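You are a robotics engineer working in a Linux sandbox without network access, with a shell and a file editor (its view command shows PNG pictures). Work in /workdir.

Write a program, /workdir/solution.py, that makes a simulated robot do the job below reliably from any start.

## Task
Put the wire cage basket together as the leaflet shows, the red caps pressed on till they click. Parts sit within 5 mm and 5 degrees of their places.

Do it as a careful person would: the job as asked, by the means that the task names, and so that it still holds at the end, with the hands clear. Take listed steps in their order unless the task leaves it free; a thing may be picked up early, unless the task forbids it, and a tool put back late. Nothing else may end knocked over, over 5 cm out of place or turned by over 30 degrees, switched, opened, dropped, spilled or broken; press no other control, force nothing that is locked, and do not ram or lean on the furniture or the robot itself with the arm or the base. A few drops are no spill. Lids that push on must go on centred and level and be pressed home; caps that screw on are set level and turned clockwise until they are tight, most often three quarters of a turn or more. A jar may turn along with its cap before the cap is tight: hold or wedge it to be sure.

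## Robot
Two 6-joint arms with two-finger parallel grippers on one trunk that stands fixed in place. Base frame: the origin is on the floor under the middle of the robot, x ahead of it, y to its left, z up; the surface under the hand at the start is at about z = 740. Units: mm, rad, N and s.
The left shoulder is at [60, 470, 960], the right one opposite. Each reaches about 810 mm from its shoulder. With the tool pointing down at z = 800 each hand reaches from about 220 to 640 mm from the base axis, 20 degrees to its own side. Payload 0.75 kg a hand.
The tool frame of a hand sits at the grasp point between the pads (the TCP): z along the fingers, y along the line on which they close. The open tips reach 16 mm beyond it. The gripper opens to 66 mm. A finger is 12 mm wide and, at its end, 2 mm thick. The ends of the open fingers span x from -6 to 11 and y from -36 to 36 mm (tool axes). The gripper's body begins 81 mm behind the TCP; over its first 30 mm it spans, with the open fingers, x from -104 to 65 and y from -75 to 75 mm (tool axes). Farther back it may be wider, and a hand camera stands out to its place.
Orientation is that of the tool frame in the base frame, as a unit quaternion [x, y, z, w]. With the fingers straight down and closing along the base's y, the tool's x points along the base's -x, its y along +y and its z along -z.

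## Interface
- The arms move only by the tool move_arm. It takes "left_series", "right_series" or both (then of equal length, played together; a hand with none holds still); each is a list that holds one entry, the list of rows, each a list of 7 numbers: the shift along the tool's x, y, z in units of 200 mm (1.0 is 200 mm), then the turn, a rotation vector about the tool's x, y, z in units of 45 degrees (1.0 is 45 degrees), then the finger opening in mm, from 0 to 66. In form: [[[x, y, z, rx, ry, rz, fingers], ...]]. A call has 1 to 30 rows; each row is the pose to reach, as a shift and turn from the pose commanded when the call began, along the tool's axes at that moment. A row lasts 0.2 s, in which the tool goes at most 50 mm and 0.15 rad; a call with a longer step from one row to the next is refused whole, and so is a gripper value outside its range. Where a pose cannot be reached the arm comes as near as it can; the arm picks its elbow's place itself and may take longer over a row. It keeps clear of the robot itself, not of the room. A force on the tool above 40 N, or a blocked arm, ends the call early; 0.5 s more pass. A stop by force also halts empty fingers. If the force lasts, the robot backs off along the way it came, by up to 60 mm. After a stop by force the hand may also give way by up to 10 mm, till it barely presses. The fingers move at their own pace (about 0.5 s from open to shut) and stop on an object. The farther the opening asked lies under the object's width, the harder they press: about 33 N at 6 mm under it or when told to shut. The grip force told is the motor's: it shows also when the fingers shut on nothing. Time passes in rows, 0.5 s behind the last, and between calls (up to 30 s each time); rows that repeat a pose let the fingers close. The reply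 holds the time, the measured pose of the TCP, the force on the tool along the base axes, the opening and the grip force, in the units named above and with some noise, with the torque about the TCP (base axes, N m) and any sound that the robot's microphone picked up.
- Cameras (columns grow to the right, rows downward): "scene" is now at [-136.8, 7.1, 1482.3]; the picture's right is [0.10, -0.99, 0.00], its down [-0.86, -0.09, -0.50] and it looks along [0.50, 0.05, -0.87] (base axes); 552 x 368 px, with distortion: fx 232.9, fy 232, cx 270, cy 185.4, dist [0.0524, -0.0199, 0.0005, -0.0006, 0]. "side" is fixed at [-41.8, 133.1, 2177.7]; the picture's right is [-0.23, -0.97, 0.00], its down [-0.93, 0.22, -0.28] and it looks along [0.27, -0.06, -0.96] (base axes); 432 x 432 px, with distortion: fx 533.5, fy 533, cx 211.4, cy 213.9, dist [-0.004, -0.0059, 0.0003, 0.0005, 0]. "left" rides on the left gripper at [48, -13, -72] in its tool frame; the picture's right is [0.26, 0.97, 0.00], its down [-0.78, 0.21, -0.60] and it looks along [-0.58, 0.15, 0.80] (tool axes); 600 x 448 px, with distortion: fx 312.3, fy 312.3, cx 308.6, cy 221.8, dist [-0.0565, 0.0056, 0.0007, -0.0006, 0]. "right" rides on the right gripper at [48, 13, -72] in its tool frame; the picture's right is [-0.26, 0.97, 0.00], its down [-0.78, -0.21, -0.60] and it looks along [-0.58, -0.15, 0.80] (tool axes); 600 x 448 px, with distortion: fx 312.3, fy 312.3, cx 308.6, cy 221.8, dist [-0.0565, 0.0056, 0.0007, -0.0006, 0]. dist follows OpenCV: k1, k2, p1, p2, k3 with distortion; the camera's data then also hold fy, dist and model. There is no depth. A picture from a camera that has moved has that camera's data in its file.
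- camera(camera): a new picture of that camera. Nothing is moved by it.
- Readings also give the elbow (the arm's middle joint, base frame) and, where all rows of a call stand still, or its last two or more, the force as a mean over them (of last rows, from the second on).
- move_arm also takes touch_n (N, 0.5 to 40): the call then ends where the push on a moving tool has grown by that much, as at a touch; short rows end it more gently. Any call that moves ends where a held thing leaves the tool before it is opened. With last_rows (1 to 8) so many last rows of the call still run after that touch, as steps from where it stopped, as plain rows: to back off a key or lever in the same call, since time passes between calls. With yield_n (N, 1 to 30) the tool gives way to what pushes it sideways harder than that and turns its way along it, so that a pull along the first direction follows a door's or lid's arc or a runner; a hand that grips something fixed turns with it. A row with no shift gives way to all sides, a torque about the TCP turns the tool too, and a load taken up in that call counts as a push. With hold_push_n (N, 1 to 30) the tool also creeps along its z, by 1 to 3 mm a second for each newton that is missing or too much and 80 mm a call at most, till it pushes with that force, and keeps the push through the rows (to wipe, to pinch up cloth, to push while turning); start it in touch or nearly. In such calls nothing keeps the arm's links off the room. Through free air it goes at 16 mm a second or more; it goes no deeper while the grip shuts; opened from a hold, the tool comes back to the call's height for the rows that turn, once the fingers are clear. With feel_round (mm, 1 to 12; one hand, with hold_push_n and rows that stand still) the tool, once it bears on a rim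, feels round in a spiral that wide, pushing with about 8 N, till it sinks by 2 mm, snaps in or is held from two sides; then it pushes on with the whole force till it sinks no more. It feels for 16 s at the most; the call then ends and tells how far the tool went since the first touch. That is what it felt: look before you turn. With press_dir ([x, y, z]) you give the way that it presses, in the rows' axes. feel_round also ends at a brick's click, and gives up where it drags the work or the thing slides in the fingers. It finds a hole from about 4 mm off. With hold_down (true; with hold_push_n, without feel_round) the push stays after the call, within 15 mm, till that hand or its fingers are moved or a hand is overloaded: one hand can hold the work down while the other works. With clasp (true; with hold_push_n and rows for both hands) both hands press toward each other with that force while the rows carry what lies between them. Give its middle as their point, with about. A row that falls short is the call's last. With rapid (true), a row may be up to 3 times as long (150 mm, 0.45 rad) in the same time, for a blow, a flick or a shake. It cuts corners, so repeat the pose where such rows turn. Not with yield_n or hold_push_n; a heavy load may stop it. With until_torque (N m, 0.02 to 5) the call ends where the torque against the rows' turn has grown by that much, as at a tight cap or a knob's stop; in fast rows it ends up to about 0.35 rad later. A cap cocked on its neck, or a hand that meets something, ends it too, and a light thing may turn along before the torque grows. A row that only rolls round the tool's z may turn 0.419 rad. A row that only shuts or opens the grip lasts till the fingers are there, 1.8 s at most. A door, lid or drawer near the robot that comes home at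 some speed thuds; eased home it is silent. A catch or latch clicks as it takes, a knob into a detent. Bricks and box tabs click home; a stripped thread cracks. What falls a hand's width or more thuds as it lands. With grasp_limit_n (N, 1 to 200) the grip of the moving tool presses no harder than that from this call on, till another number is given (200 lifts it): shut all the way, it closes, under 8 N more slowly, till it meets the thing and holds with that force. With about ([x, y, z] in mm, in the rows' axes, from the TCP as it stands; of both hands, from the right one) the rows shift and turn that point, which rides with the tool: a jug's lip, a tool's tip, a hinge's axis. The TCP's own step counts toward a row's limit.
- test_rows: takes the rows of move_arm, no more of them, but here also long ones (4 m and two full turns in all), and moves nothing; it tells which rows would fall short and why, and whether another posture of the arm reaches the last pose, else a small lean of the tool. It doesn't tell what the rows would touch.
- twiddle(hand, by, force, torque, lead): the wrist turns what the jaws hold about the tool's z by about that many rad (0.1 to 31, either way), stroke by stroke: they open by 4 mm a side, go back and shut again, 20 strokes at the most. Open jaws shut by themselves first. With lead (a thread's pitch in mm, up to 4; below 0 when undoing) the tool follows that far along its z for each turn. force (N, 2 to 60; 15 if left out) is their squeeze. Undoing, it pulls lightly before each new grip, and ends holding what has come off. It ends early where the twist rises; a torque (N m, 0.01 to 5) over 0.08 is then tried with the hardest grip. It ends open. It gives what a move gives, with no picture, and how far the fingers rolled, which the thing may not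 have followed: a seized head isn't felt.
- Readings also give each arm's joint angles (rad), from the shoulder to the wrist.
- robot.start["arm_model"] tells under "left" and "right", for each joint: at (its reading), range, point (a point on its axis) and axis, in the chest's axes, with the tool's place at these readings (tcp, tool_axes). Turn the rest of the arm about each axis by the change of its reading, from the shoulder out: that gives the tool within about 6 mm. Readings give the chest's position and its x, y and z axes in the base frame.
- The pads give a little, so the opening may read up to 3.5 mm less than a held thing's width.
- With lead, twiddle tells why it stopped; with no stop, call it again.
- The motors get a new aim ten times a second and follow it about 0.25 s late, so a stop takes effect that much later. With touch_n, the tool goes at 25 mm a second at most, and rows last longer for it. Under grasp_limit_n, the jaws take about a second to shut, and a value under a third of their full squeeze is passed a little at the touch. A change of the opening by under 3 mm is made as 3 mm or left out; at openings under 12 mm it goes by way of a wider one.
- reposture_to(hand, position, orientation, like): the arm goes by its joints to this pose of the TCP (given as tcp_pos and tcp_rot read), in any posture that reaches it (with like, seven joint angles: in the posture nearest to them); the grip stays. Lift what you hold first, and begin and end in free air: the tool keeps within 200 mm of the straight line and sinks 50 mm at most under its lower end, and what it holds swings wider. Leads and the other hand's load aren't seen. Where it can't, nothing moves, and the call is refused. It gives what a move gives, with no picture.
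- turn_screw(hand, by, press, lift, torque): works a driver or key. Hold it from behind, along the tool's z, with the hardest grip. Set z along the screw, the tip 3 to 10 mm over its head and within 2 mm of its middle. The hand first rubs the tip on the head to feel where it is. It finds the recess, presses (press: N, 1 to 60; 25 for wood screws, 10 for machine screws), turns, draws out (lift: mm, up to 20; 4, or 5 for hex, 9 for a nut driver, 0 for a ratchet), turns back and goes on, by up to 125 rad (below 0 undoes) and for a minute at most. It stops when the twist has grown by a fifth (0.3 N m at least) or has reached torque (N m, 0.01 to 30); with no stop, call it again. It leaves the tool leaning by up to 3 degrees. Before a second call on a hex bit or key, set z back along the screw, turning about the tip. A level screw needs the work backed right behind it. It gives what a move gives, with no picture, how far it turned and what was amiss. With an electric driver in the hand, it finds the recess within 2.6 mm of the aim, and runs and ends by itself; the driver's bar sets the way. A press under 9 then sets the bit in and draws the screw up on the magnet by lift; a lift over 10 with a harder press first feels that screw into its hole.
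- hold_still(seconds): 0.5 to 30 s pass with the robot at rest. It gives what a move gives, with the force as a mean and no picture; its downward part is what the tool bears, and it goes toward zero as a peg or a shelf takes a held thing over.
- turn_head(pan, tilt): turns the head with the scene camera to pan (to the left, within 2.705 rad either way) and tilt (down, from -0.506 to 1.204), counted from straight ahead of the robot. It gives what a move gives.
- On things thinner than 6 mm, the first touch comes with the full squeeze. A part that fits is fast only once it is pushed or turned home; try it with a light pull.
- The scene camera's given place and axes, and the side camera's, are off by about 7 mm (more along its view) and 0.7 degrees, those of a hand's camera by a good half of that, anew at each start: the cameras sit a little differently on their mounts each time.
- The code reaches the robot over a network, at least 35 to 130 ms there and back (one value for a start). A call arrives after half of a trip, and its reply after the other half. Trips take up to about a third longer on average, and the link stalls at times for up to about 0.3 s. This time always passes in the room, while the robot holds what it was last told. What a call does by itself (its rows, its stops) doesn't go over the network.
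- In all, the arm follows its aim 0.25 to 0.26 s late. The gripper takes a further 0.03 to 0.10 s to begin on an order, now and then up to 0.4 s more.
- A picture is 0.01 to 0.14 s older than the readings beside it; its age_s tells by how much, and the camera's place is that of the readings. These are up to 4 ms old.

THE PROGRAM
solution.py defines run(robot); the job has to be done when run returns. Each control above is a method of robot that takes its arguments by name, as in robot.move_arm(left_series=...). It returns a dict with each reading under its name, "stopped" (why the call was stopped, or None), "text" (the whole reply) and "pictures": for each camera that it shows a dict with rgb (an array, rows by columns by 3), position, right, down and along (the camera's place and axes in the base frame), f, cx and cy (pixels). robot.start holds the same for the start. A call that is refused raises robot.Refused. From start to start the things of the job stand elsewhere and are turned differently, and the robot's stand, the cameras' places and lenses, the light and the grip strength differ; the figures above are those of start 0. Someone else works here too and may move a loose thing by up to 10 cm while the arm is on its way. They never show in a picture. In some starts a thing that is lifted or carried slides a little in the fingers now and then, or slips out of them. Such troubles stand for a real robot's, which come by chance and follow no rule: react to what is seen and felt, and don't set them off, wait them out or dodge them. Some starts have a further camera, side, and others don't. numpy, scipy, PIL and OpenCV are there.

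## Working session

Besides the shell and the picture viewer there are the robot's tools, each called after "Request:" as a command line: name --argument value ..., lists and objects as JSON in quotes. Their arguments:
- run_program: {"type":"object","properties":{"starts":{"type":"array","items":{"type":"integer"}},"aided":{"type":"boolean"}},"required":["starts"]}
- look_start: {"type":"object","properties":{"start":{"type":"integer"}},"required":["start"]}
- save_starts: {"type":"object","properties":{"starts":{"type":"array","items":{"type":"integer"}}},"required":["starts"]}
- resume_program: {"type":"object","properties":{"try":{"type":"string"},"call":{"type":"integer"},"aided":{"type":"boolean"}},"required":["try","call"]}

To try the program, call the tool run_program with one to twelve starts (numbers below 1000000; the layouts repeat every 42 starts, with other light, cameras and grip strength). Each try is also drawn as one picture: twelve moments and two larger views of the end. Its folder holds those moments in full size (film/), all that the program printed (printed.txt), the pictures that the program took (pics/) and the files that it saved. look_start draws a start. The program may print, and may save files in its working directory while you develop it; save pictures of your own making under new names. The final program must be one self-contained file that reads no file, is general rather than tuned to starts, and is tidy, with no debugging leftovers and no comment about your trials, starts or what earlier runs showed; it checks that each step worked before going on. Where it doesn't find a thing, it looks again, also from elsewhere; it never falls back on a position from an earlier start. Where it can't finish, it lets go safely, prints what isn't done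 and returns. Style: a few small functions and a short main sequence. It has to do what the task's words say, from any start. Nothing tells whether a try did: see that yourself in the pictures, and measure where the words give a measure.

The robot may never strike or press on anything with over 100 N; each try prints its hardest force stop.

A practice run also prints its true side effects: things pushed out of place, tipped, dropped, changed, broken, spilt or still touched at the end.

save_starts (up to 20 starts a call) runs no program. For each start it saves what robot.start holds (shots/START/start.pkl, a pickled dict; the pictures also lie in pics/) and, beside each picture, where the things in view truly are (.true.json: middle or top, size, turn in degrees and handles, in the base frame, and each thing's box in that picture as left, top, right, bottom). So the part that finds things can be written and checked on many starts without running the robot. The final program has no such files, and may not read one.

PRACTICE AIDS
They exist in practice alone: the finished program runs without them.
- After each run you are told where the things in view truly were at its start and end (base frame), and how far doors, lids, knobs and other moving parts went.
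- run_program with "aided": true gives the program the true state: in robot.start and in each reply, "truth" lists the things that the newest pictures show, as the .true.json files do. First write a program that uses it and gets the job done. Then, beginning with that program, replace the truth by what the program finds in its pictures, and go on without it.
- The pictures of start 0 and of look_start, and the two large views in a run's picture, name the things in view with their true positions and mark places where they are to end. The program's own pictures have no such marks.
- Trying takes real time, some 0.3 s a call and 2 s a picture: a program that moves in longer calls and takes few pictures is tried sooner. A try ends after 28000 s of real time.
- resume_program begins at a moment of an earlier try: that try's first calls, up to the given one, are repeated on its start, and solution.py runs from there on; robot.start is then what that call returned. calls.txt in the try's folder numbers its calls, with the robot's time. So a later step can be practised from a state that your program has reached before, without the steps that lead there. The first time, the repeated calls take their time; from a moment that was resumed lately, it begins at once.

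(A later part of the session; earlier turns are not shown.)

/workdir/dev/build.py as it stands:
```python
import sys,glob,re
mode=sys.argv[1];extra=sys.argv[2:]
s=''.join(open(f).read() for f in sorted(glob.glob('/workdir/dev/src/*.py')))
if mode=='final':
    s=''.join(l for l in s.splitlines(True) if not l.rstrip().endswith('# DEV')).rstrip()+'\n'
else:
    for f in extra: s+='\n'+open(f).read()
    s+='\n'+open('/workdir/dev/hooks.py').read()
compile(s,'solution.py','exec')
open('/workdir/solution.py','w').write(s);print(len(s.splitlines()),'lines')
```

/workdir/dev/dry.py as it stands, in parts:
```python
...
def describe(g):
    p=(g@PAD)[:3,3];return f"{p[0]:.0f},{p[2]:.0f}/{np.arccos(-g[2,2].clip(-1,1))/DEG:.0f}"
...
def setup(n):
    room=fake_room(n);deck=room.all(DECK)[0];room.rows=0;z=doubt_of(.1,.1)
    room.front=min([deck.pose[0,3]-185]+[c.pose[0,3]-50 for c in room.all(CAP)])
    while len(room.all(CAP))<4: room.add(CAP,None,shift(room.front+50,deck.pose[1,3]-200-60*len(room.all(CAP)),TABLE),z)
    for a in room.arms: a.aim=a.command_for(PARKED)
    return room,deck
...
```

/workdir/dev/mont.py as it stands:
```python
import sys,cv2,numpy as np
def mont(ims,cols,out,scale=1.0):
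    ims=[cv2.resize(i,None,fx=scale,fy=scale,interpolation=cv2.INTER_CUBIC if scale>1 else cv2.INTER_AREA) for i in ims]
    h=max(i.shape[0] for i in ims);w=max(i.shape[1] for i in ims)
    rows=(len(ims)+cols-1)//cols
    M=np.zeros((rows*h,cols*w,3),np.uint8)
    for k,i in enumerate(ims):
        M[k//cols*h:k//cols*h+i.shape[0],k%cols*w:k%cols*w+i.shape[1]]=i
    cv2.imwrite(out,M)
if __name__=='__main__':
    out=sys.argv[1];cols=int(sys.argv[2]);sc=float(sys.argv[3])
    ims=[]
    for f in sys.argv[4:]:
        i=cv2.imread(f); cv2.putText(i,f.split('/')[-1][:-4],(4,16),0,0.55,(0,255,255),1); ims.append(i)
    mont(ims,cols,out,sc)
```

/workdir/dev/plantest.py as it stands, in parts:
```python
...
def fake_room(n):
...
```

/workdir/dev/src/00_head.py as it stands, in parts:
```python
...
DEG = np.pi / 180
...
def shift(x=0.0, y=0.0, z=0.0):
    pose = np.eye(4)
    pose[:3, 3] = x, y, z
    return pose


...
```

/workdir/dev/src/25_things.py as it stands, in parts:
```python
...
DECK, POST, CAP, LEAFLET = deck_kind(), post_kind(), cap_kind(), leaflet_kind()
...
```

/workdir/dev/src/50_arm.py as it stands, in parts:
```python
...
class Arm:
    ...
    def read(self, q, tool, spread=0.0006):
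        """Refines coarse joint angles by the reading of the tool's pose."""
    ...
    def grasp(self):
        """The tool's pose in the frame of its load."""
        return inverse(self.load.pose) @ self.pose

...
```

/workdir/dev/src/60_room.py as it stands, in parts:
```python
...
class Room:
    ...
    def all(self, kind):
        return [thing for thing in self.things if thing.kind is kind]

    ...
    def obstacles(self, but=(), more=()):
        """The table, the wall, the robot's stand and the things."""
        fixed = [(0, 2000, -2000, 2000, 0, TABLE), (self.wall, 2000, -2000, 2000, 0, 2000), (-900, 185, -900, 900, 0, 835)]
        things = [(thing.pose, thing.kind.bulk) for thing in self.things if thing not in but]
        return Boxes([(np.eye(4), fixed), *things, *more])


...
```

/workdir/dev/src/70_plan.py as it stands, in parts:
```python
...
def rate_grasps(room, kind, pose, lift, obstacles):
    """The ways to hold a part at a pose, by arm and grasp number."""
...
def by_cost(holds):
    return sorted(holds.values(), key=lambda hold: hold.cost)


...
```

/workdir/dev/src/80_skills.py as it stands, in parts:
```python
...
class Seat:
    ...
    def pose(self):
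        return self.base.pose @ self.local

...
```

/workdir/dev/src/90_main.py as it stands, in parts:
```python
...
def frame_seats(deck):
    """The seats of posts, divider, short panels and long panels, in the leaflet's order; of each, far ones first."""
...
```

```bash
cd /workdir/dev; python3 build.py dev; cat hooks.py; ls ../runs/024_start160 ../runs/024_start160/pics | head -30
```

```text
1983 lines
import pickle,time,traceback
np.set_printoptions(suppress=True,linewidth=200,precision=1)
_S={'t':0,'n':0,'log':None,'truth':[],'pic':0}
def note(*a):
    print(f"[{_S['n']} {_S['t']:.0f}s]",*[f'{x:.2f}' if isinstance(x,float) else x for x in a],file=_S['log'],flush=True)
class _Tap:
    def __init__(s,r): s.r=r;s.start=r.start;s.Refused=r.Refused;s.f=open('replies.pkl','wb');pickle.dump(r.start,s.f)
    def __getattr__(s,name):
        def call(**kw):
            try: r=getattr(s.r,name)(**kw)
            except s.Refused as e:
                note('REFUSED',name,e);pickle.dump((name,kw,str(e)),s.f);raise
            _S['n']+=1;_S['t']=r.get('time',_S['t'])
            if 'truth' in r: _S['truth']=r['truth']['things'] if isinstance(r['truth'],dict) else r['truth']
            d=dict(r);d['pictures']={c:{**p,'rgb':cv2.imencode('.png',p['rgb'],[cv2.IMWRITE_PNG_COMPRESSION,1])[1]} for c,p in r.get('pictures',{}).items()}
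            pickle.dump((name,kw,d),s.f);s.f.flush()
            extra=[l for l in r['text'].split('\n') if l.split(':')[0] not in s.start and 'joints allow' not in l and 'mean force' not in l and 'stops so far' not in l and l!='taken']
            if extra: note('!!',name,extra)
            return r
        return call
def true_of(thing):
    c=apply(thing.pose,thing.kind.middle);key=thing.kind.name.split()[0]
    key={'post':'corner post' if thing.kind is POST else 'stand','panel':'rack'}.get(key,key)
    T=[t for t in _S['truth'] if key in t['name']]
    if not T: return ''
    t=min(T,key=lambda t:np.linalg.norm(t['centre']-c));return f"est-true {c-t['centre']} yaw {t['yaw']} tilt {t['tilt']}"
_run=run
def run(robot):
    _S['log']=open('log.txt','w');t0=time.time();c0=time.process_time()
    try: _run(_Tap(robot))
    except Exception:
        note(traceback.format_exc());print(traceback.format_exc()[-100:])
    note('END wall',time.time()-t0,'cpu',time.process_time()-c0)
def describe(g):
    p=(g@PAD)[:3,3];return f"at {p[0]:.0f},{p[2]:.0f} lean {np.arccos(-g[2,2].clip(-1,1))/DEG:.0f} roll {np.arcsin(g[2,1])/DEG:.0f} tilt {-np.arcsin(g[2,0])/DEG:.0f}"
def _overlay(view,samples,fit,name):
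    im=np.ascontiguousarray((255*(view.image[:,:,::-1]/255).clip(0,1)**0.7).astype('u1'))
    for k,(p,n) in enumerate(zip(samples['pixel'],samples['normal'])):
        t=n[::-1]*[-1,1]*0.6
        cv2.line(im,tuple(((p-t)*16).astype(int)),tuple(((p+t)*16).astype(int)),(0,255,0) if fit[k]>0.3 else (0,0,255),1,cv2.LINE_AA,4)
    cv2.imwrite(name,im)
_observe=Belief.observe
def _obs(s,view,camera,things,screens):
    before=[t.pose for t in things];s.last=None
    r=_observe(s,view,camera,things,screens)
    if _S.get('quiet'): return r
    who=camera.parent.side if camera.parent else 'head'
    note('  look',who,f'm{s.last[3]:.0f}' if s.last else '',' '.join(f"{t.kind.name.split()[-1][:2] if 'panel' not in t.kind.name[1:] else t.kind.name[:2]}{k}:{r[t][0]:.0f}/{r[t][1]*100:.0f}"+(f'(d{d:.0f})' if (d:=np.linalg.norm(t.pose[:3,3]-before[k][:3,3]))>2.5 else '') for k,t in enumerate(things) if r[t][0]>=12))
    if s.last and _S.get('draw',1): _overlay(view,s.last[0],s.last[2],f"o{_S['n']:04}.jpg")
    return r
Belief.observe=_obs
_choose=Room.choose
def _ch(*a,**k):
    _S['quiet']=1
    try: return _choose(*a,**k)
    finally: _S['quiet']=0
Room.choose=_ch

def dump(name,obj):
    names={id(v):k for k,v in globals().items() if isinstance(v,Kind) or isinstance(v,type) and k[0]!='_' and k not in('Rotation','KDTree','ConvexHull')}
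    class P(pickle.Pickler):
        def persistent_id(s,o):
            if isinstance(o,_Tap) or isinstance(o,type) and o.__name__=='Refused': return 'TABLE'
            return names.get(id(o))
    P(open(f"{name}{_S['n']:04}.pkl",'wb')).dump((obj,_S['truth']))
../runs/024_start160:
calls.txt
film
film.png
pics
printed.txt
solution.py

../runs/024_start160/pics:
000_left.json
000_left.png
000_right.json
000_right.png
000_scene.json
000_scene.png
000_side.json
000_side.png
004_left.json
004_left.png
007_left.json
007_left.png
012_right.json
012_right.png
014_right.json
014_right.png
016_scene.json
016_scene.png
017_scene.json
017_scene.png
018_scene.json
```

View /workdir/runs/024_start160/film.png

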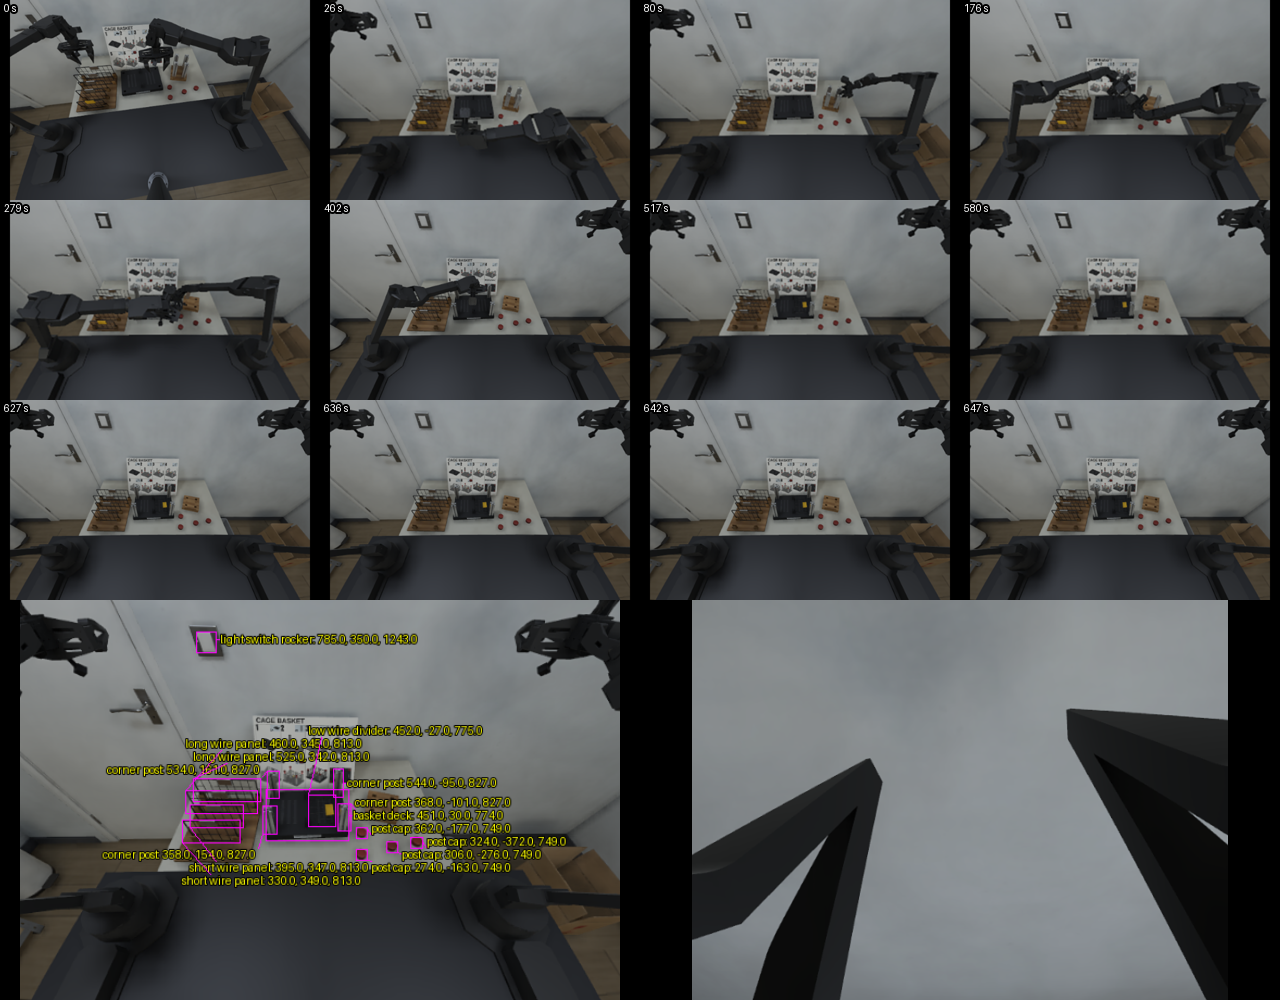

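Request:
run_program --starts '[160,162]' --aided true

```text
start 160: the program ran to its end; ended at 1155 s after 567 calls; force stops 0; side effects: none; picture: runs/025_start160/film.png
truly, at the start (base frame, mm): basket deck middle [451.0, 30.0, 774.0], turned -88.0 degrees; corner post middle [532.0, -250.0, 825.0], turned -106.0 degrees; corner post middle [513.0, -319.0, 825.0], turned -106.0 degrees; corner post middle [455.0, -228.0, 825.0], turned -106.0 degrees; corner post middle [436.0, -298.0, 825.0], turned -106.0 degrees; long wire panel middle [525.0, 342.0, 813.0], turned -92.0 degrees; long wire panel middle [460.0, 345.0, 813.0], turned -92.0 degrees; short wire panel middle [395.0, 347.0, 813.0], turned -92.0 degrees; short wire panel middle [330.0, 349.0, 813.0], turned -92.0 degrees; low wire divider middle [265.0, 351.0, 800.0], turned -92.0 degrees; post cap middle [324.0, -372.0, 749.0], turned -95.0 degrees; post cap middle [306.0, -276.0, 749.0], turned -96.0 degrees; post cap middle [362.0, -177.0, 749.0], turned -122.0 degrees; post cap middle [274.0, -163.0, 749.0], turned 104.0 degrees; panel rack middle [394.0, 347.0, 765.0], turned -92.0 degrees; post stand middle [484.0, -274.0, 755.0], turned -106.0 degrees
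truly, at the end (base frame, mm): basket deck middle [451.0, 30.0, 774.0], turned -88.0 degrees; corner post middle [358.0, 154.0, 827.0], turned -88.0 degrees; corner post middle [543.0, -95.0, 827.0], turned -178.0 degrees; corner post middle [534.0, 161.0, 827.0], turned 1.0 degrees; corner post middle [368.0, -102.0, 827.0], turned -89.0 degrees; long wire panel middle [363.0, 26.0, 833.0], turned -88.0 degrees; long wire panel middle [539.0, 32.0, 833.0], turned -88.0 degrees; short wire panel middle [455.0, -98.0, 833.0], turned -178.0 degrees; short wire panel middle [446.0, 157.0, 833.0], turned -178.0 degrees; low wire divider middle [451.0, 29.0, 820.0], turned -178.0 degrees; post cap middle [543.0, -95.0, 906.0], turned 166.0 degrees; post cap middle [368.0, -102.0, 906.0], turned 6.0 degrees; post cap middle [358.0, 154.0, 906.0], turned -161.0 degrees; post cap middle [534.0, 161.0, 906.0], turned 136.0 degrees; light switch rocker middle [785.0, 350.0, 1243.0], turned to 7.0 degrees (shut -7.0, open 7.0)
truly, parts that move: light switch rocker turns from -7 (shut) to 7 (open) degrees: 7 at the start, 7 to 7 on the way, 7 at the end

start 162: the program ran to its end; ended at 1366 s after 706 calls; force stops 0; side effects: none; picture: runs/025_start162/film.png
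truly, at the start (base frame, mm): basket deck middle [567.0, -17.0, 774.0], turned -101.0 degrees; corner post middle [668.0, -239.0, 825.0], turned -75.0 degrees; corner post middle [687.0, -308.0, 825.0], turned -75.0 degrees; corner post middle [591.0, -260.0, 825.0], turned -75.0 degrees; corner post middle [610.0, -329.0, 825.0], turned -75.0 degrees; long wire panel middle [663.0, 299.0, 813.0], turned -90.0 degrees; long wire panel middle [598.0, 298.0, 813.0], turned -90.0 degrees; short wire panel middle [533.0, 298.0, 813.0], turned -90.0 degrees; short wire panel middle [468.0, 297.0, 813.0], turned -90.0 degrees; low wire divider middle [403.0, 297.0, 800.0], turned -90.0 degrees; post cap middle [706.0, -439.0, 749.0], turned 42.0 degrees; post cap middle [503.0, -344.0, 749.0], turned -156.0 degrees; post cap middle [461.0, -421.0, 749.0], turned 62.0 degrees; post cap middle [639.0, -409.0, 749.0], turned -124.0 degrees; panel rack middle [532.0, 298.0, 765.0], turned -90.0 degrees
truly, at the end (base frame, mm): basket deck middle [567.0, -17.0, 774.0], turned -101.0 degrees; corner post middle [504.0, 125.0, 827.0], turned 80.0 degrees; corner post middle [457.0, -126.0, 827.0], turned -101.0 degrees; corner post middle [678.0, 92.0, 827.0], turned -100.0 degrees; corner post middle [630.0, -159.0, 827.0], turned -101.0 degrees; long wire panel middle [481.0, 0.0, 833.0], turned -100.0 degrees; long wire panel middle [654.0, -34.0, 833.0], turned -101.0 degrees; short wire panel middle [591.0, 109.0, 833.0], turned -11.0 degrees; short wire panel middle [542.0, -143.0, 833.0], turned 169.0 degrees; low wire divider middle [566.0, -16.0, 820.0], turned -11.0 degrees; post cap middle [630.0, -159.0, 906.0], turned 74.0 degrees; post cap middle [678.0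, 92.0, 906.0], turned -63.0 degrees; post cap middle [504.0, 125.0, 906.0], turned 19.0 degrees; post cap middle [457.0, -126.0, 906.0], turned 19.0 degrees
truly, parts that move: light switch rocker turns from -7 (shut) to 7 (open) degrees: 7 at the start, 7 to 7 on the way, 7 at the end
```

```bash
cd /workdir/dev; cat dry.py; tail -3 ../runs/024_start162/calls.txt | cut -c1-200; grep -v " look \|lower\|press" ../runs/025_start162/log.txt | cut -c1-170 | grep "plan\|TROUB\|tight" | head -40; sed -n '235,275p' ../runs/024_start160/calls.txt | cut -c1-100
```

```text
"""dry run of all planning: python3 dry.py [-v] layouts"""
exec(open('/workdir/dev/plantest.py').read().split("if __name__")[0])
truths=lambda n:pickle.load(open('/workdir/dev/layouts.pkl','rb'))[n]
V='-v' in sys.argv;L=[]
def describe(g):
    p=(g@PAD)[:3,3];return f"{p[0]:.0f},{p[2]:.0f}/{np.arccos(-g[2,2].clip(-1,1))/DEG:.0f}"
def true_of(t): return ''
def note(*a):
    if V and a[0][0]!=' ' and a[0] not in('hover','entered','placed','gripped'): print(*a)
    if a[0]=='plan': L.append(f" {a[1][0]}{a[2]:.0f}{'w' if abs(int(a[4].split(',')[0]))>30 else '^' if ',125' in a[4] else ''}")
    if a[0]=='plan handover': L.append('H')
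    if a[0]=='few gazes': L.append(f'(g{a[1]})')
    if a[0]=='  tilt' and a[1]>33: L.append(f'/{a[1]}')
    if a[0]=='  pull': L.append('<')
    if a[0]=='plan relay': L.append('R')
    if a[0]=='tight route': L.append(f'(t{a[2][0]:.0f})')
    if a[0]=='TROUBLE': L.append(f'[{a[1]}]');raise KeyError
def send(s,aims,opening=None):
    s.opening=float(s.opening if opening is None else opening);s.aim=aims[-1];s.bias=0;c=s.command_for(s.aim);s.q=s.q+np.sign(d:=2*s.aim-c-s.q)*(abs(d)-(s.command_for(s.aim,1)-c)).clip(0);s.width=s.opening or s.span;s.room.rows+=len(aims)+3
Arm.send=send;Arm.reposture=lambda *a:None
def press(s,*a,**k): s.room.snaps+=1
Arm.press=press
Room.picture=lambda s,a=None:(None,None);Room.study=lambda s,*a:{t:(99,1) for t in s.things};Room.choose=lambda *a:None;Room.take=lambda *a:None
Fake.hold_still=lambda *a,**k:None;Fake.Refused=OSError
def loose_parts(room,kind,n): P=[p for p in room.all(kind) if p not in room.seated.values()];return [p for p in P if kind is CAP and p.parent] or P
def setup(n):
    room=fake_room(n);deck=room.all(DECK)[0];room.rows=0;z=doubt_of(.1,.1)
    room.front=min([deck.pose[0,3]-185]+[c.pose[0,3]-50 for c in room.all(CAP)])
    while len(room.all(CAP))<4: room.add(CAP,None,shift(room.front+50,deck.pose[1,3]-200-60*len(room.all(CAP)),TABLE),z)
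    for a in room.arms: a.aim=a.command_for(PARKED)
    return room,deck
if __name__=='__main__':
 for n in [int(x) for x in sys.argv[1:] if x!='-v']:
    t=time.time();L.clear()
    try:
        room,deck=setup(n);survey=lambda r:deck;KIND=DECK;get_ready(room)
        for seat in frame_seats(deck): KIND=seat.kind;fill(room,seat)
        for seat in cap_seats(room.all(POST)): KIND=CAP;fill(room,seat)
    except (KeyError,IndexError) as e: L.append(repr(e))
    print(n,''.join(L),f'| {room.rows/5:.0f}s cpu{time.time()-t:.0f}',flush=True)
53 183.7 s camera
54 191.1 s camera
55 198.1 s camera
[36 66s] plan post 24.08 right at 0,125 lean 30 roll 0 tilt -30 True
[48 86s] plan handover left at 0,75 lean 60 roll 0 tilt -60 [544.9 -40.3 892.9] [ 0.  -0.5  0.9]
[89 175s] TROUBLE the post did not go in
[91 180s] plan handover right at 0,125 lean 0 roll 0 tilt 0 [544.9 -40.3 892.9] [ 0.  -0.5  0.9]
[104 205s] tight route left [7.6 0. ] 57
[107 214s] plan handover left at 0,100 lean 90 roll 0 tilt 90 [539.4 -36.4 892.9] [0.5 0.  0.9]
[147 302s] plan post 1.39 right at -0,75 lean 30 roll 0 tilt 30 False
[187 372s] plan post 10.66 right at 0,125 lean 40 roll 0 tilt 40 True
[201 393s] plan handover left at -0,50 lean 50 roll 0 tilt 50 [549.7 -45.1 892.9] [-0.5  0.   0.9]
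[235 471s] plan post 0.06 right at -0,75 lean 30 roll 0 tilt 30 False
[277 540s] plan divider 3.71 left at -18,84 lean 48 roll 0 tilt 48 False
[315 615s] plan short panel 2.12 left at -18,111 lean 32 roll 0 tilt 32 False
[357 695s] plan short panel 7.78 left at -18,111 lean 48 roll 0 tilt -48 True
[368 712s] plan handover right at 18,111 lean 24 roll 0 tilt 24 [400.   70.  838.5] [0. 0. 1.]
[413 796s] plan long panel 10.89 left at 0,109 lean 24 roll 0 tilt -24 True
[424 812s] plan handover right at 48,120 lean 52 roll -48 tilt 16 [400.   70.  838.5] [0. 0. 1.]
[472 909s] plan long panel 3.97 left at -43,120 lean 61 roll 60 tilt -6 False
[519 988s] plan cap 12.08 right at -0,13 lean 55 roll 0 tilt 55 False
[565 1088s] plan cap 36.60 right at 0,13 lean 0 roll 0 tilt 0 False
[573 1104s] plan relay [ 458.4 -124.   897.5]
[594 1151s] plan cap 4.32 left at 0,13 lean 65 roll 0 tilt 65 False
[628 1215s] plan cap 7.33 right at 0,13 lean 0 roll 0 tilt 0 False
[665 1292s] plan cap 8.69 right at -0,13 lean 55 roll 0 tilt 55 False
235 466.8 s move_arm
236 466.9 s camera
237 471.1 s move_arm
238 475.9 s move_arm
239 476.0 s camera
240 481.0 s move_arm
241 487.5 s move_arm
242 487.6 s camera
243 490.6 s move_arm
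244 490.7 s camera
245 494.7 s move_arm
246 498.7 s move_arm
247 498.8 s camera
248 503.0 s move_arm
249 511.2 s move_arm
250 511.3 s camera
251 517.1 s move_arm
252 517.2 s camera
253 518.4 s camera
254 523.3 s move_arm
255 523.4 s camera
256 526.6 s move_arm
257 526.7 s camera
258 530.5 s move_arm
259 535.4 s move_arm
260 535.5 s camera
261 540.5 s move_arm
262 546.6 s move_arm
263 546.7 s camera
264 551.0 s move_arm
265 551.1 s camera
266 555.9 s move_arm
267 560.0 s move_arm
268 560.1 s camera
269 564.3 s move_arm
270 572.4 s move_arm
271 572.5 s camera
272 574.7 s move_arm
273 574.7 s camera
274 579.8 s move_arm
275 579.9 s camera
```

```bash
cd /workdir/dev; export OMP_NUM_THREADS=1 OPENBLAS_NUM_THREADS=1; sed -n 1,40p plantest.py | cut -c1-220 | head -30; cat > /tmp/f.py <<'E'
__name__='x'
exec(open('/workdir/dev/dry.py').read())
for n in range(40):
    room,deck=setup(n);obstacles=room.obstacles([deck,*room.all(POST)]);o=[]
    for dx in (0,8,16,24):
        H=[rate_grasps(room,POST,shift(dx)@s.pose,36,obstacles) for s in frame_seats(deck)[:2]]
        c=max((min([h.cost for h in h.values()]+[99]),len(h)) for h in H);o.append(f'{c[0]:.1f}({c[1]})')
        if dx==0 and c[0]<1.2: break
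    if len(o)>1: print(n,deck.pose[:2,3],*o,flush=True)
E
python3 /tmp/f.py
```

```text
exec(open('/workdir/dev/lib.py').read())
import json
class Fake:
    Refused=OSError
    def __init__(s,n): s.start=pickle.load(open(f'/workdir/shots/{n}/start.pkl','rb'))
def truths(n):
    o={}
    for f in glob.glob(f'/workdir/shots/{n}/**/*.true.json',recursive=True):
        t=json.load(open(f));t=t['things'] if isinstance(t,dict) else t
        for x in t: o[x['name'],tuple(x['centre'])]=x
    return list(o.values())
def fake_room(n):
    room=Room(Fake(n));T=truths(n);z=doubt_of(0.1,0.1)
    for t in T:
        P=shift(*t['centre'][:2],TABLE)@turn('z',t.get('yaw',0)*DEG)
        for key,kind in (('deck',DECK),('stand',STAND),('rack',RACK),('post cap',CAP)):
            if key in t['name']: room.add(kind,None,P,z)
        if t['name']=='leaflet': room.add(LEAFLET,None,P@shift(0,-96,0),z);room.wall=t['centre'][0]+90
    for s in room.all(STAND):
        for sx,sy in CORNERS: room.add(POST,s,shift(36*sx,40*sy,8),z)
    for s in room.all(RACK):
        for k,y in RACK_SLOTS: room.add(k,s,shift(0,y,12),z)
    if not room.all(LEAFLET): room.wall=950
    for a in room.arms: a.q=PARKED
    return room
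if __name__=='__main__':
  print([len(k.grasps) for k in (POST,CAP,DIVIDER,SHORT,LONG)])
  def show(room,part,pose,lift):
    out=[]
    for a in room.arms:
2 [508. -69.] 99.0(0) 99.0(0) 99.0(0) 99.0(0)
10 [594. -53.] 5.4(10) 8.6(6) 15.0(2) 99.0(0)
14 [589.  55.] 5.5(10) 9.0(4) 16.2(2) 99.0(0)
17 [521. 122.] 6.7(10) 10.4(3) 99.0(0) 99.0(0)
22 [522. 142.] 1.6(32) 2.4(25) 3.6(18) 4.7(11)
26 [554. -16.] 2.3(34) 2.5(24) 1.7(15) 3.3(17)
30 [534.  94.] 2.7(24) 3.9(17) 5.3(10) 8.2(7)
36 [567. -17.] 2.4(9) 2.9(10) 3.0(9) 3.8(6)
39 [444. -80.] 1.2(47) 1.6(40) 2.6(29) 3.7(19)
```

```bash
cd /workdir/dev; export OMP_NUM_THREADS=1 OPENBLAS_NUM_THREADS=1; python3 - <<'E'
s=open('dry.py').read()
s=s.replace("room=fake_room(n);deck","room=fake_room(n%100);deck")
s=s.replace("    for a in room.arms: a.aim","""    if n>=100:
        r=np.random.default_rng(n);b=room.belief
        for a in room.arms:
            for sl in (a.offsets,a.base.slots): b.mean[sl]=r.normal(size=6)*np.sqrt(b.cov[sl,sl])
        e=r.normal(size=2)*4
        for t in room.things:
            if not t.parent: t.local=shift(*e)@t.local
    for a in room.arms: a.aim""")
open('dry.py','w').write(s)
E
(timeout 560 python3 dry.py 136 236 336 436 536 636 736 836 130 230 330 122 222 126 226 > /tmp/a.txt & timeout 560 python3 dry.py 110 210 310 410 114 214 314 414 117 217 317 417 102 202 302 > /tmp/b.txt; wait); cat /tmp/a.txt /tmp/b.txt
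```

```text
136  p20H p1 p15^H p0 d4w s5 s8H l11H l4w c12 c37R c6 c8 c9 | 794s cpu58
236  p18H p1 p15^H p0 d3/36 s2 s8H l11H l4w c12 c37R c5 c8 c9 | 798s cpu62
336  p18H p2 p13^ p0 d2 s2 s8H l11H l4w c13 c37R c4 c7 c9 | 759s cpu58
436  p17H p1 p12^ p0 d4/36 s3 s8H l11H l4w c12 c37R c5 c7 c9 | 762s cpu62
536 [the hands cannot bring a post to its place]KeyError() | 0s cpu5
636  p17H p1 p14^ p0 d4/36 s3 s8H l11H l4w c12 c37R c5 c8 c9 | 757s cpu60
736  p20H p1 p15^H p0 d3/37 s2 s8H l11H l4w c11 c37R c5 c7 c9 | 803s cpu65
836  p19H p1 p15^H p0 d4/36 s3 s8H l11H l4w c12 c37R c5 c7 c9 | 801s cpu62
130  p3 p8H p1 p9^H d0 s12H s0 l6w l1 c9 c39R c3 c10 c11 | 778s cpu69
110  p1 p14H p1 p1 d7H s8H s12/35 l12H l6w c10 c9 c9 c18 | 730s cpu55
210  p1 p12H p1 p2 d7H s8H s12/34 l13H l5w c10 c9 c9 c18 | 724s cpu53
310 <<<< p0 p9H p1 p1 d7H s7H s9 l12H l5w c9 c9 c9 c22 | 758s cpu56
410  p0 p9H p1 p1 d7H s8H s9 l11H l6w c10 c9 c9 c15 | 742s cpu59
114  p3 p8H p0(t6) p7H d3 s13H s1 l101HH l4w c10 c39R c4 c10 c11 | 788s cpu61
214  p6^ p8H p0 p7H d2 s13H s1 l11w l4w c10 c39R c4 c11 c14 | 744s cpu55
314  p6^ p8H p0 p7H d2 s14H s1 l11w l4w c10 c40R c19 c12 c12 | 740s cpu56
414  p5^ p8H p0 p8H d2 s14H s1 l12w l4w c10 c40R c4 c10 c12 | 739s cpu56
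117  p4^ p8^H p1 p9H d0 s13w s0 l6w l3 c9 c8 c10 c9 | 704s cpu61
```

```bash
cd /workdir/dev; export OMP_NUM_THREADS=1 OPENBLAS_NUM_THREADS=1; cat > /tmp/f.py <<'E'
__name__='x'
exec(open('/workdir/dev/dry.py').read())
for n in (536,136):
  room,deck=setup(n);seat=frame_seats(deck)[0];print(seat.pose[:3,3],room.all(LEAFLET)[0].pose[:3,3],room.front)
  for dx in (0,8,-15,-30):
    puts=rate_grasps(room,POST,shift(dx)@seat.pose,36,room.obstacles([deck]))
    print(dx,[(h.arm.side[0],describe(h.grasp),round(np.arcsin(h.grasp[2,0])/DEG),round(h.cost)) for h in by_cost(puts)])
  for p in room.all(POST):
    print(p.pose[:2,3],[(describe(h.grasp),round(np.arcsin(h.grasp[2,0])/DEG),round(h.cost)) for h in rate_grasps(room,POST,p.pose,50,room.obstacles([p])).values()][::3])
E
python3 /tmp/f.py | sed "s/[', ]\+/ /g"
```

```text
[681.9 86.1 750. ] [753.1 -53.8 740. ] 382.0
0 [( l 0 125/60 -60 3) ( l 0 100/50 -50 5) ( l 0 125/60 60 5) ( l 0 125/50 -50 6) ( l 0 125/50 50 7) ( l -0 125/70 -70 7) ( l 0 100/50 50 7) ( l 0 100/60 -60 8) ( l 0 125/70 70 13)]
8 [( l 0 125/60 -60 3) ( l 0 125/60 60 5) ( l -0 125/70 -70 6) ( l 0 100/60 -60 7) ( l 0 100/50 50 10) ( l 0 100/50 -50 10) ( l 0 125/50 50 10) ( l 0 125/50 -50 12) ( l 0 125/70 70 13) ( l 0 75/50 -50 21)]
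-15 [( l 0 125/50 -50 3) ( l 0 100/50 -50 3) ( l 0 125/60 -60 4) ( l 0 125/50 50 5) ( l 0 100/50 50 5) ( l -0 100/70 -70 6) ( l -0 125/70 -70 7) ( l -0 125/80 -80 7) ( l 0 125/60 60 7) ( l 0 100/60 60 8) ( l 0 100/60 -60 9) ( l 0 125/70 70 9) ( l 0 125/80 80 10) ( l 0 125/90 -90 10) ( l 0 75/50 50 10) ( l 0 100/80 80 11) ( l -0 100/80 -80 11) ( l 0 100/90 -90 11) ( l -0 125/90 90 14)]
-30 [( l 0 75/50 -50 2) ( l 0 100/50 -50 2) ( l 0 125/50 -50 2) ( l -0 100/70 -70 3) ( l 0 100/60 -60 3) ( l -0 100/80 -80 3) ( l 0 100/50 50 4) ( l -0 75/80 -80 4) ( l -0 75/70 -70 4) ( l -0 125/70 -70 4) ( l 0 125/60 -60 4) ( l 0 125/50 50 4) ( l 0 75/40 40 5) ( l -0 100/40 -40 5) ( l -0 125/80 -80 5) ( l 0 100/90 -90 5) ( l 0 100/60 60 5) ( l 0 75/60 60 5) ( l 0 100/70 70 5) ( l 0 75/70 70 5) ( l 0 100/40 40 5) ( l 0 125/90 -90 6) ( l 0 100/80 80 6) ( l 0 75/60 -60 6) ( l 0 125/60 60 7) ( l 0 125/70 70 7) ( l 0 125/80 80 7) ( l 0 125/40 40 7) ( l -0 75/40 -40 7) ( l -0 125/40 -40 8) ( l -0 50/70 -70 9) ( l 0 75/50 50 9) ( l 0 125/100 -80 10) ( l 0 75/90 -90 10) ( l -0 125/90 90 10) ( l 0 50/50 50 12) ( l -0 50/80 -80 13) ( l -0 50/40 -40 14)]
[ 614.7 -338.7] [( -0 125/40 40 10) ( 0 125/10 10 6) ( 0 125/20 -20 2) ( 0 100/30 30 7) ( 0 100/0 0 3) ( 0 100/30 -30 1) ( 0 75/20 -20 1)]
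[ 594. -261.4] [( 0 125/50 50 14) ( -0 125/20 20 5) ( 0 125/10 -10 2) ( -0 125/40 -40 13) ( 0 100/10 10 5) ( 0 100/20 -20 0) ( 0 75/10 -10 3)]
[ 684.3 -320.1] [( 0 125/20 -20 6) ( 0 100/20 -20 7)]
[ 663.6 -242.8] [( 0 125/40 40 12) ( 0 125/40 -40 7)]
[681.2 91.9 750. ] [752.4 -47.9 740. ] 382.0
0 [( l 0 125/60 -60 3) ( l 0 125/60 60 5) ( l -0 125/70 -70 7) ( l 0 100/50 -50 8) ( l 0 100/60 -60 8) ( l 0 125/50 50 9) ( l 0 100/50 50 10) ( l 0 125/50 -50 10) ( l 0 125/70 70 13)]
8 [( l 0 125/60 -60 4) ( l 0 125/60 60 6) ( l -0 125/70 -70 6) ( l 0 100/60 -60 8) ( l 0 125/70 70 12) ( l 0 100/50 50 14)]
-15 [( l 0 125/60 -60 4) ( l 0 100/50 -50 4) ( l 0 125/50 -50 4) ( l 0 125/50 50 5) ( l 0 100/50 50 6) ( l -0 100/70 -70 6) ( l -0 125/70 -70 7) ( l -0 125/80 -80 7) ( l 0 100/60 60 7) ( l 0 125/60 60 7) ( l 0 100/60 -60 8) ( l 0 125/70 70 9) ( l 0 125/80 80 10) ( l 0 125/90 -90 10) ( l 0 100/80 80 11) ( l 0 75/50 50 11) ( l -0 100/80 -80 11) ( l 0 100/90 -90 11) ( l -0 125/90 90 14)]
-30 [( l 0 75/50 -50 2) ( l 0 100/50 -50 2) ( l 0 125/50 -50 3) ( l -0 100/70 -70 3) ( l 0 100/60 -60 3) ( l -0 100/80 -80 3) ( l 0 100/50 50 4) ( l -0 75/80 -80 4) ( l 0 125/60 -60 4) ( l -0 75/70 -70 4) ( l -0 125/70 -70 4) ( l 0 125/50 50 4) ( l 0 100/60 60 5) ( l 0 75/60 60 5) ( l -0 125/80 -80 5) ( l 0 100/70 70 5) ( l 0 100/90 -90 5) ( l 0 75/70 70 5) ( l 0 75/60 -60 6) ( l 0 125/90 -90 6) ( l 0 100/80 80 6) ( l 0 125/60 60 6) ( l 0 75/40 40 6) ( l 0 125/70 70 7) ( l 0 125/80 80 7) ( l 0 100/40 40 8) ( l -0 100/40 -40 8) ( l -0 50/70 -70 9) ( l 0 75/50 50 9) ( l 0 125/100 -80 9) ( l 0 75/90 -90 10) ( l -0 125/90 90 10) ( l -0 75/40 -40 10) ( l 0 125/40 40 10) ( l 0 50/50 50 12) ( l -0 50/80 -80 13) ( l -0 50/40 -40 18)]
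[ 614. -332.9] [( 0 125/30 30 8) ( 0 125/0 0 7) ( 0 125/30 -30 2) ( 0 100/20 20 5) ( 0 100/10 -10 0) ( 0 100/40 -40 8) ( 0 75/20 -20 1)]
[ 593.3 -255.6] [( 0 125/60 60 13) ( 0 125/30 30 6) ( -0 125/0 0 9) ( 0 125/30 -30 2) ( 0 100/40 40 8) ( 0 100/10 10 5) ( 0 100/20 -20 0) ( 0 100/60 -60 10) ( 0 75/10 -10 3) ( 0 75/60 -60 15)]
[ 683.5 -314.3] [( 0 125/20 -20 7) ( 0 100/20 -20 8)]
[ 662.8 -237. ] [( 0 125/40 40 8) ( 0 125/40 -40 6)]
```

```bash
cd /workdir/dev; ls ../runs/024_start160/pics/*.png | xargs -n1 basename | sed 's/.png//' | awk -F_ '$1>180' | tr '\n' ' '; sed -n '195,234p' ../runs/024_start160/calls.txt | cut -c1-80 | tr '\n' ';'
```

```text
182_left 187_left 192_right 194_right 201_right 205_left 206_right 209_left 211_left 217_left 220_left 226_left 230_left 232_left 240_left 243_right 246_scene 247_scene 249_right 251_right 254_right 257_right 261_right 262_left 270_scene 271_scene 273_left 275_left 278_right 282_left 284_left 287_right 290_right 293_scene 294_scene 296_left 298_left 301_right 305_left 307_left 310_right 313_left 315_left 318_scene 319_scene 321_left 323_left 326_right 329_right 331_right 335_left 337_scene 338_scene 339_scene 340_scene 341_scene 342_scene 343_scene 344_scene 345_scene 346_scene 347_scene 348_scene 349_scene 350_scene 195 370.6 s camera;196 372.6 s move_arm;197 372.7 s camera;198 374.6 s move_arm;199 375.8 s move_arm;200 377.2 s move_arm;201 378.6 s move_arm;202 380.0 s move_arm;203 381.6 s move_arm;204 381.7 s camera;205 388.4 s move_arm;206 393.6 s move_arm;207 393.7 s camera;208 400.8 s move_arm;209 400.9 s camera;210 402.1 s camera;211 406.7 s move_arm;212 406.7 s camera;213 409.5 s move_arm;214 409.6 s camera;215 413.6 s move_arm;216 419.6 s move_arm;217 419.6 s camera;218 425.0 s move_arm;219 425.1 s camera;220 429.8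 s move_arm;221 433.7 s move_arm;222 438.9 s move_arm;223 438.9 s camera;224 440.2 s camera;225 442.2 s move_arm;226 443.0 s reposture_to;227 444.2 s move_arm;228 446.2 s move_arm;229 451.1 s move_arm;230 457.5 s move_arm;231 457.6 s camera;232 458.7 s camera;233 463.9 s move_arm;234 463.9 s camera;
```

```bash
cd /workdir/runs/024_start160/pics; python3 /workdir/dev/mont.py /tmp/m.png 4 0.55 240_left.png 243_right.png 249_right.png 254_right.png 261_right.png 262_left.png 282_left.png 290_right.png 305_left.png 315_left.png 329_right.png 331_right.png
```

```text
(no output)
```

View /tmp/m.png

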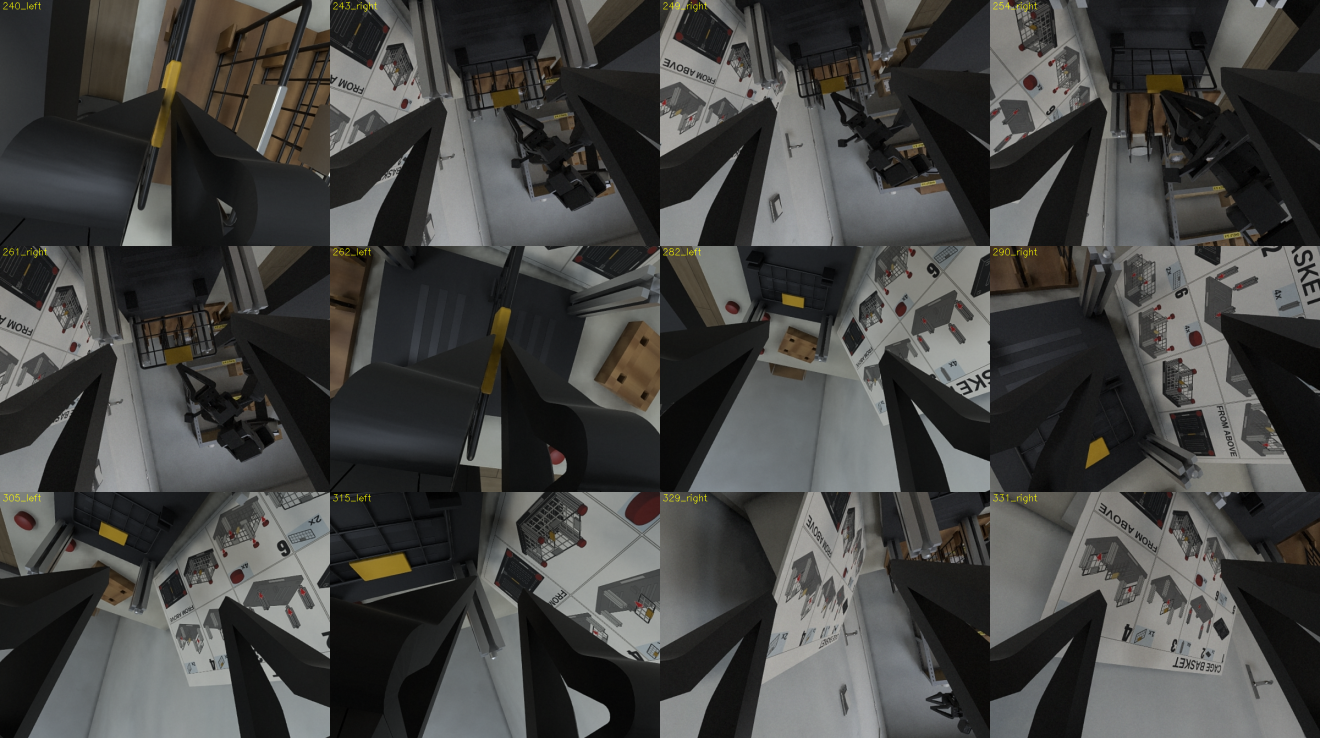

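```bash
cd /workdir/dev; export OMP_NUM_THREADS=1 OPENBLAS_NUM_THREADS=1; cat ex11.py; ls -d ../runs/*/ | while read d; do n=$(ls $d | grep -c clue); [ $n -gt 0 ] && echo -n "$(basename $d):$n "; done; grep -n "def marks" -A14 src/20_shape.py; cat > /tmp/c.py <<'E'
import cv2,numpy as np,glob
F=[]
for run in ('024_start160','023_start140','023_start148'):
    S=sorted(glob.glob(f'/workdir/runs/{run}/pics/*_scene.png'));a,b=(cv2.GaussianBlur(cv2.imread(f).astype('f4'),(0,0),.7) for f in (S[5],S[-1]))
    d=abs(a-b).mean(2);print(np.median(d),np.median(b/a))
    F.append(cv2.resize(np.r_[b[110:240,160:400]*1.5,cv2.cvtColor(d*12,8)[110:240,160:400]],None,fx=2,fy=2))
cv2.imwrite('/tmp/m.png',np.concatenate(F,1))
E
python3 /tmp/c.py
```

```text
_R=np.random.default_rng();_D={'due':False}
_send=Arm.send
def _dropping(arm,aims,opening=None):
    if _D['due'] and arm.load and len(aims)>8:
        _D['due']=False;k=int(_R.uniform(1,len(aims)-3))
        _send(arm,aims[:k],opening);note('FORCED',arm.load.pose[:3,3]);arm.grip(50);arm.grip(0);raise Trouble('forced drop')
    return _send(arm,aims,opening)
Arm.send=_dropping
STEPS_A_PART=10
def run(robot):
    room=Room(robot);deck=get_ready(room)
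    def do(seat):
        _D['due']=_R.random()<0.55
        try: fill(room,seat)
        except room.troubles as trouble:
            note('TROUBLE GAVE UP',trouble);load=[a.load for a in room.arms if a.load];give_up(room,trouble);room.lost=None
            if seat.kind is POST: raise
            for p in load: room.things.remove(p)
            for p in room.all(seat.kind):
                if p.parent is deck and p not in room.seated.values(): room.seated[seat]=p
    for seat in frame_seats(deck): do(seat)
    for seat in cap_seats(room.all(POST)): do(seat)
    note('DONE')
018_start1:62 018_start15:126 018_start24:7 018_start29:52 018_start5:14 018_start6:5 019_start13:3 019_start19:7 019_start33:36 020_start10:5 021_start102:5 021_start11:7 021_start38:7 022_start101:10 023_start140:7 023_start148:6 55:    def marks(self, spacing=28):
56-        """Points along the sharp edges, and the edges' directions there, as columns of four numbers."""
57-        pairs = [(np.r_[point, 1], np.r_[unit(b - a), 0]) for a, b in self.edges[self.sharp, :6].reshape(-1, 2, 3)
58-                 for point in np.linspace(a, b, 2 * int(np.ceil(np.linalg.norm(b - a) / spacing)) + 1)[1::2]]
59-        return np.float32(pairs).transpose(1, 2, 0)
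60-
61-    def wire(self, a, b, radius, to_next):
62-        self._add([a], [b], [to_next], [to_next], WIRE, radius)
1.2025349 1.0002134
1.4873066 1.0002992
1.6873156 1.0008196[ WARN:0@0.107] global loadsave.cpp:1063 imwrite_ Unsupported depth image for selected encoder is fallbacked to CV_8U.
```

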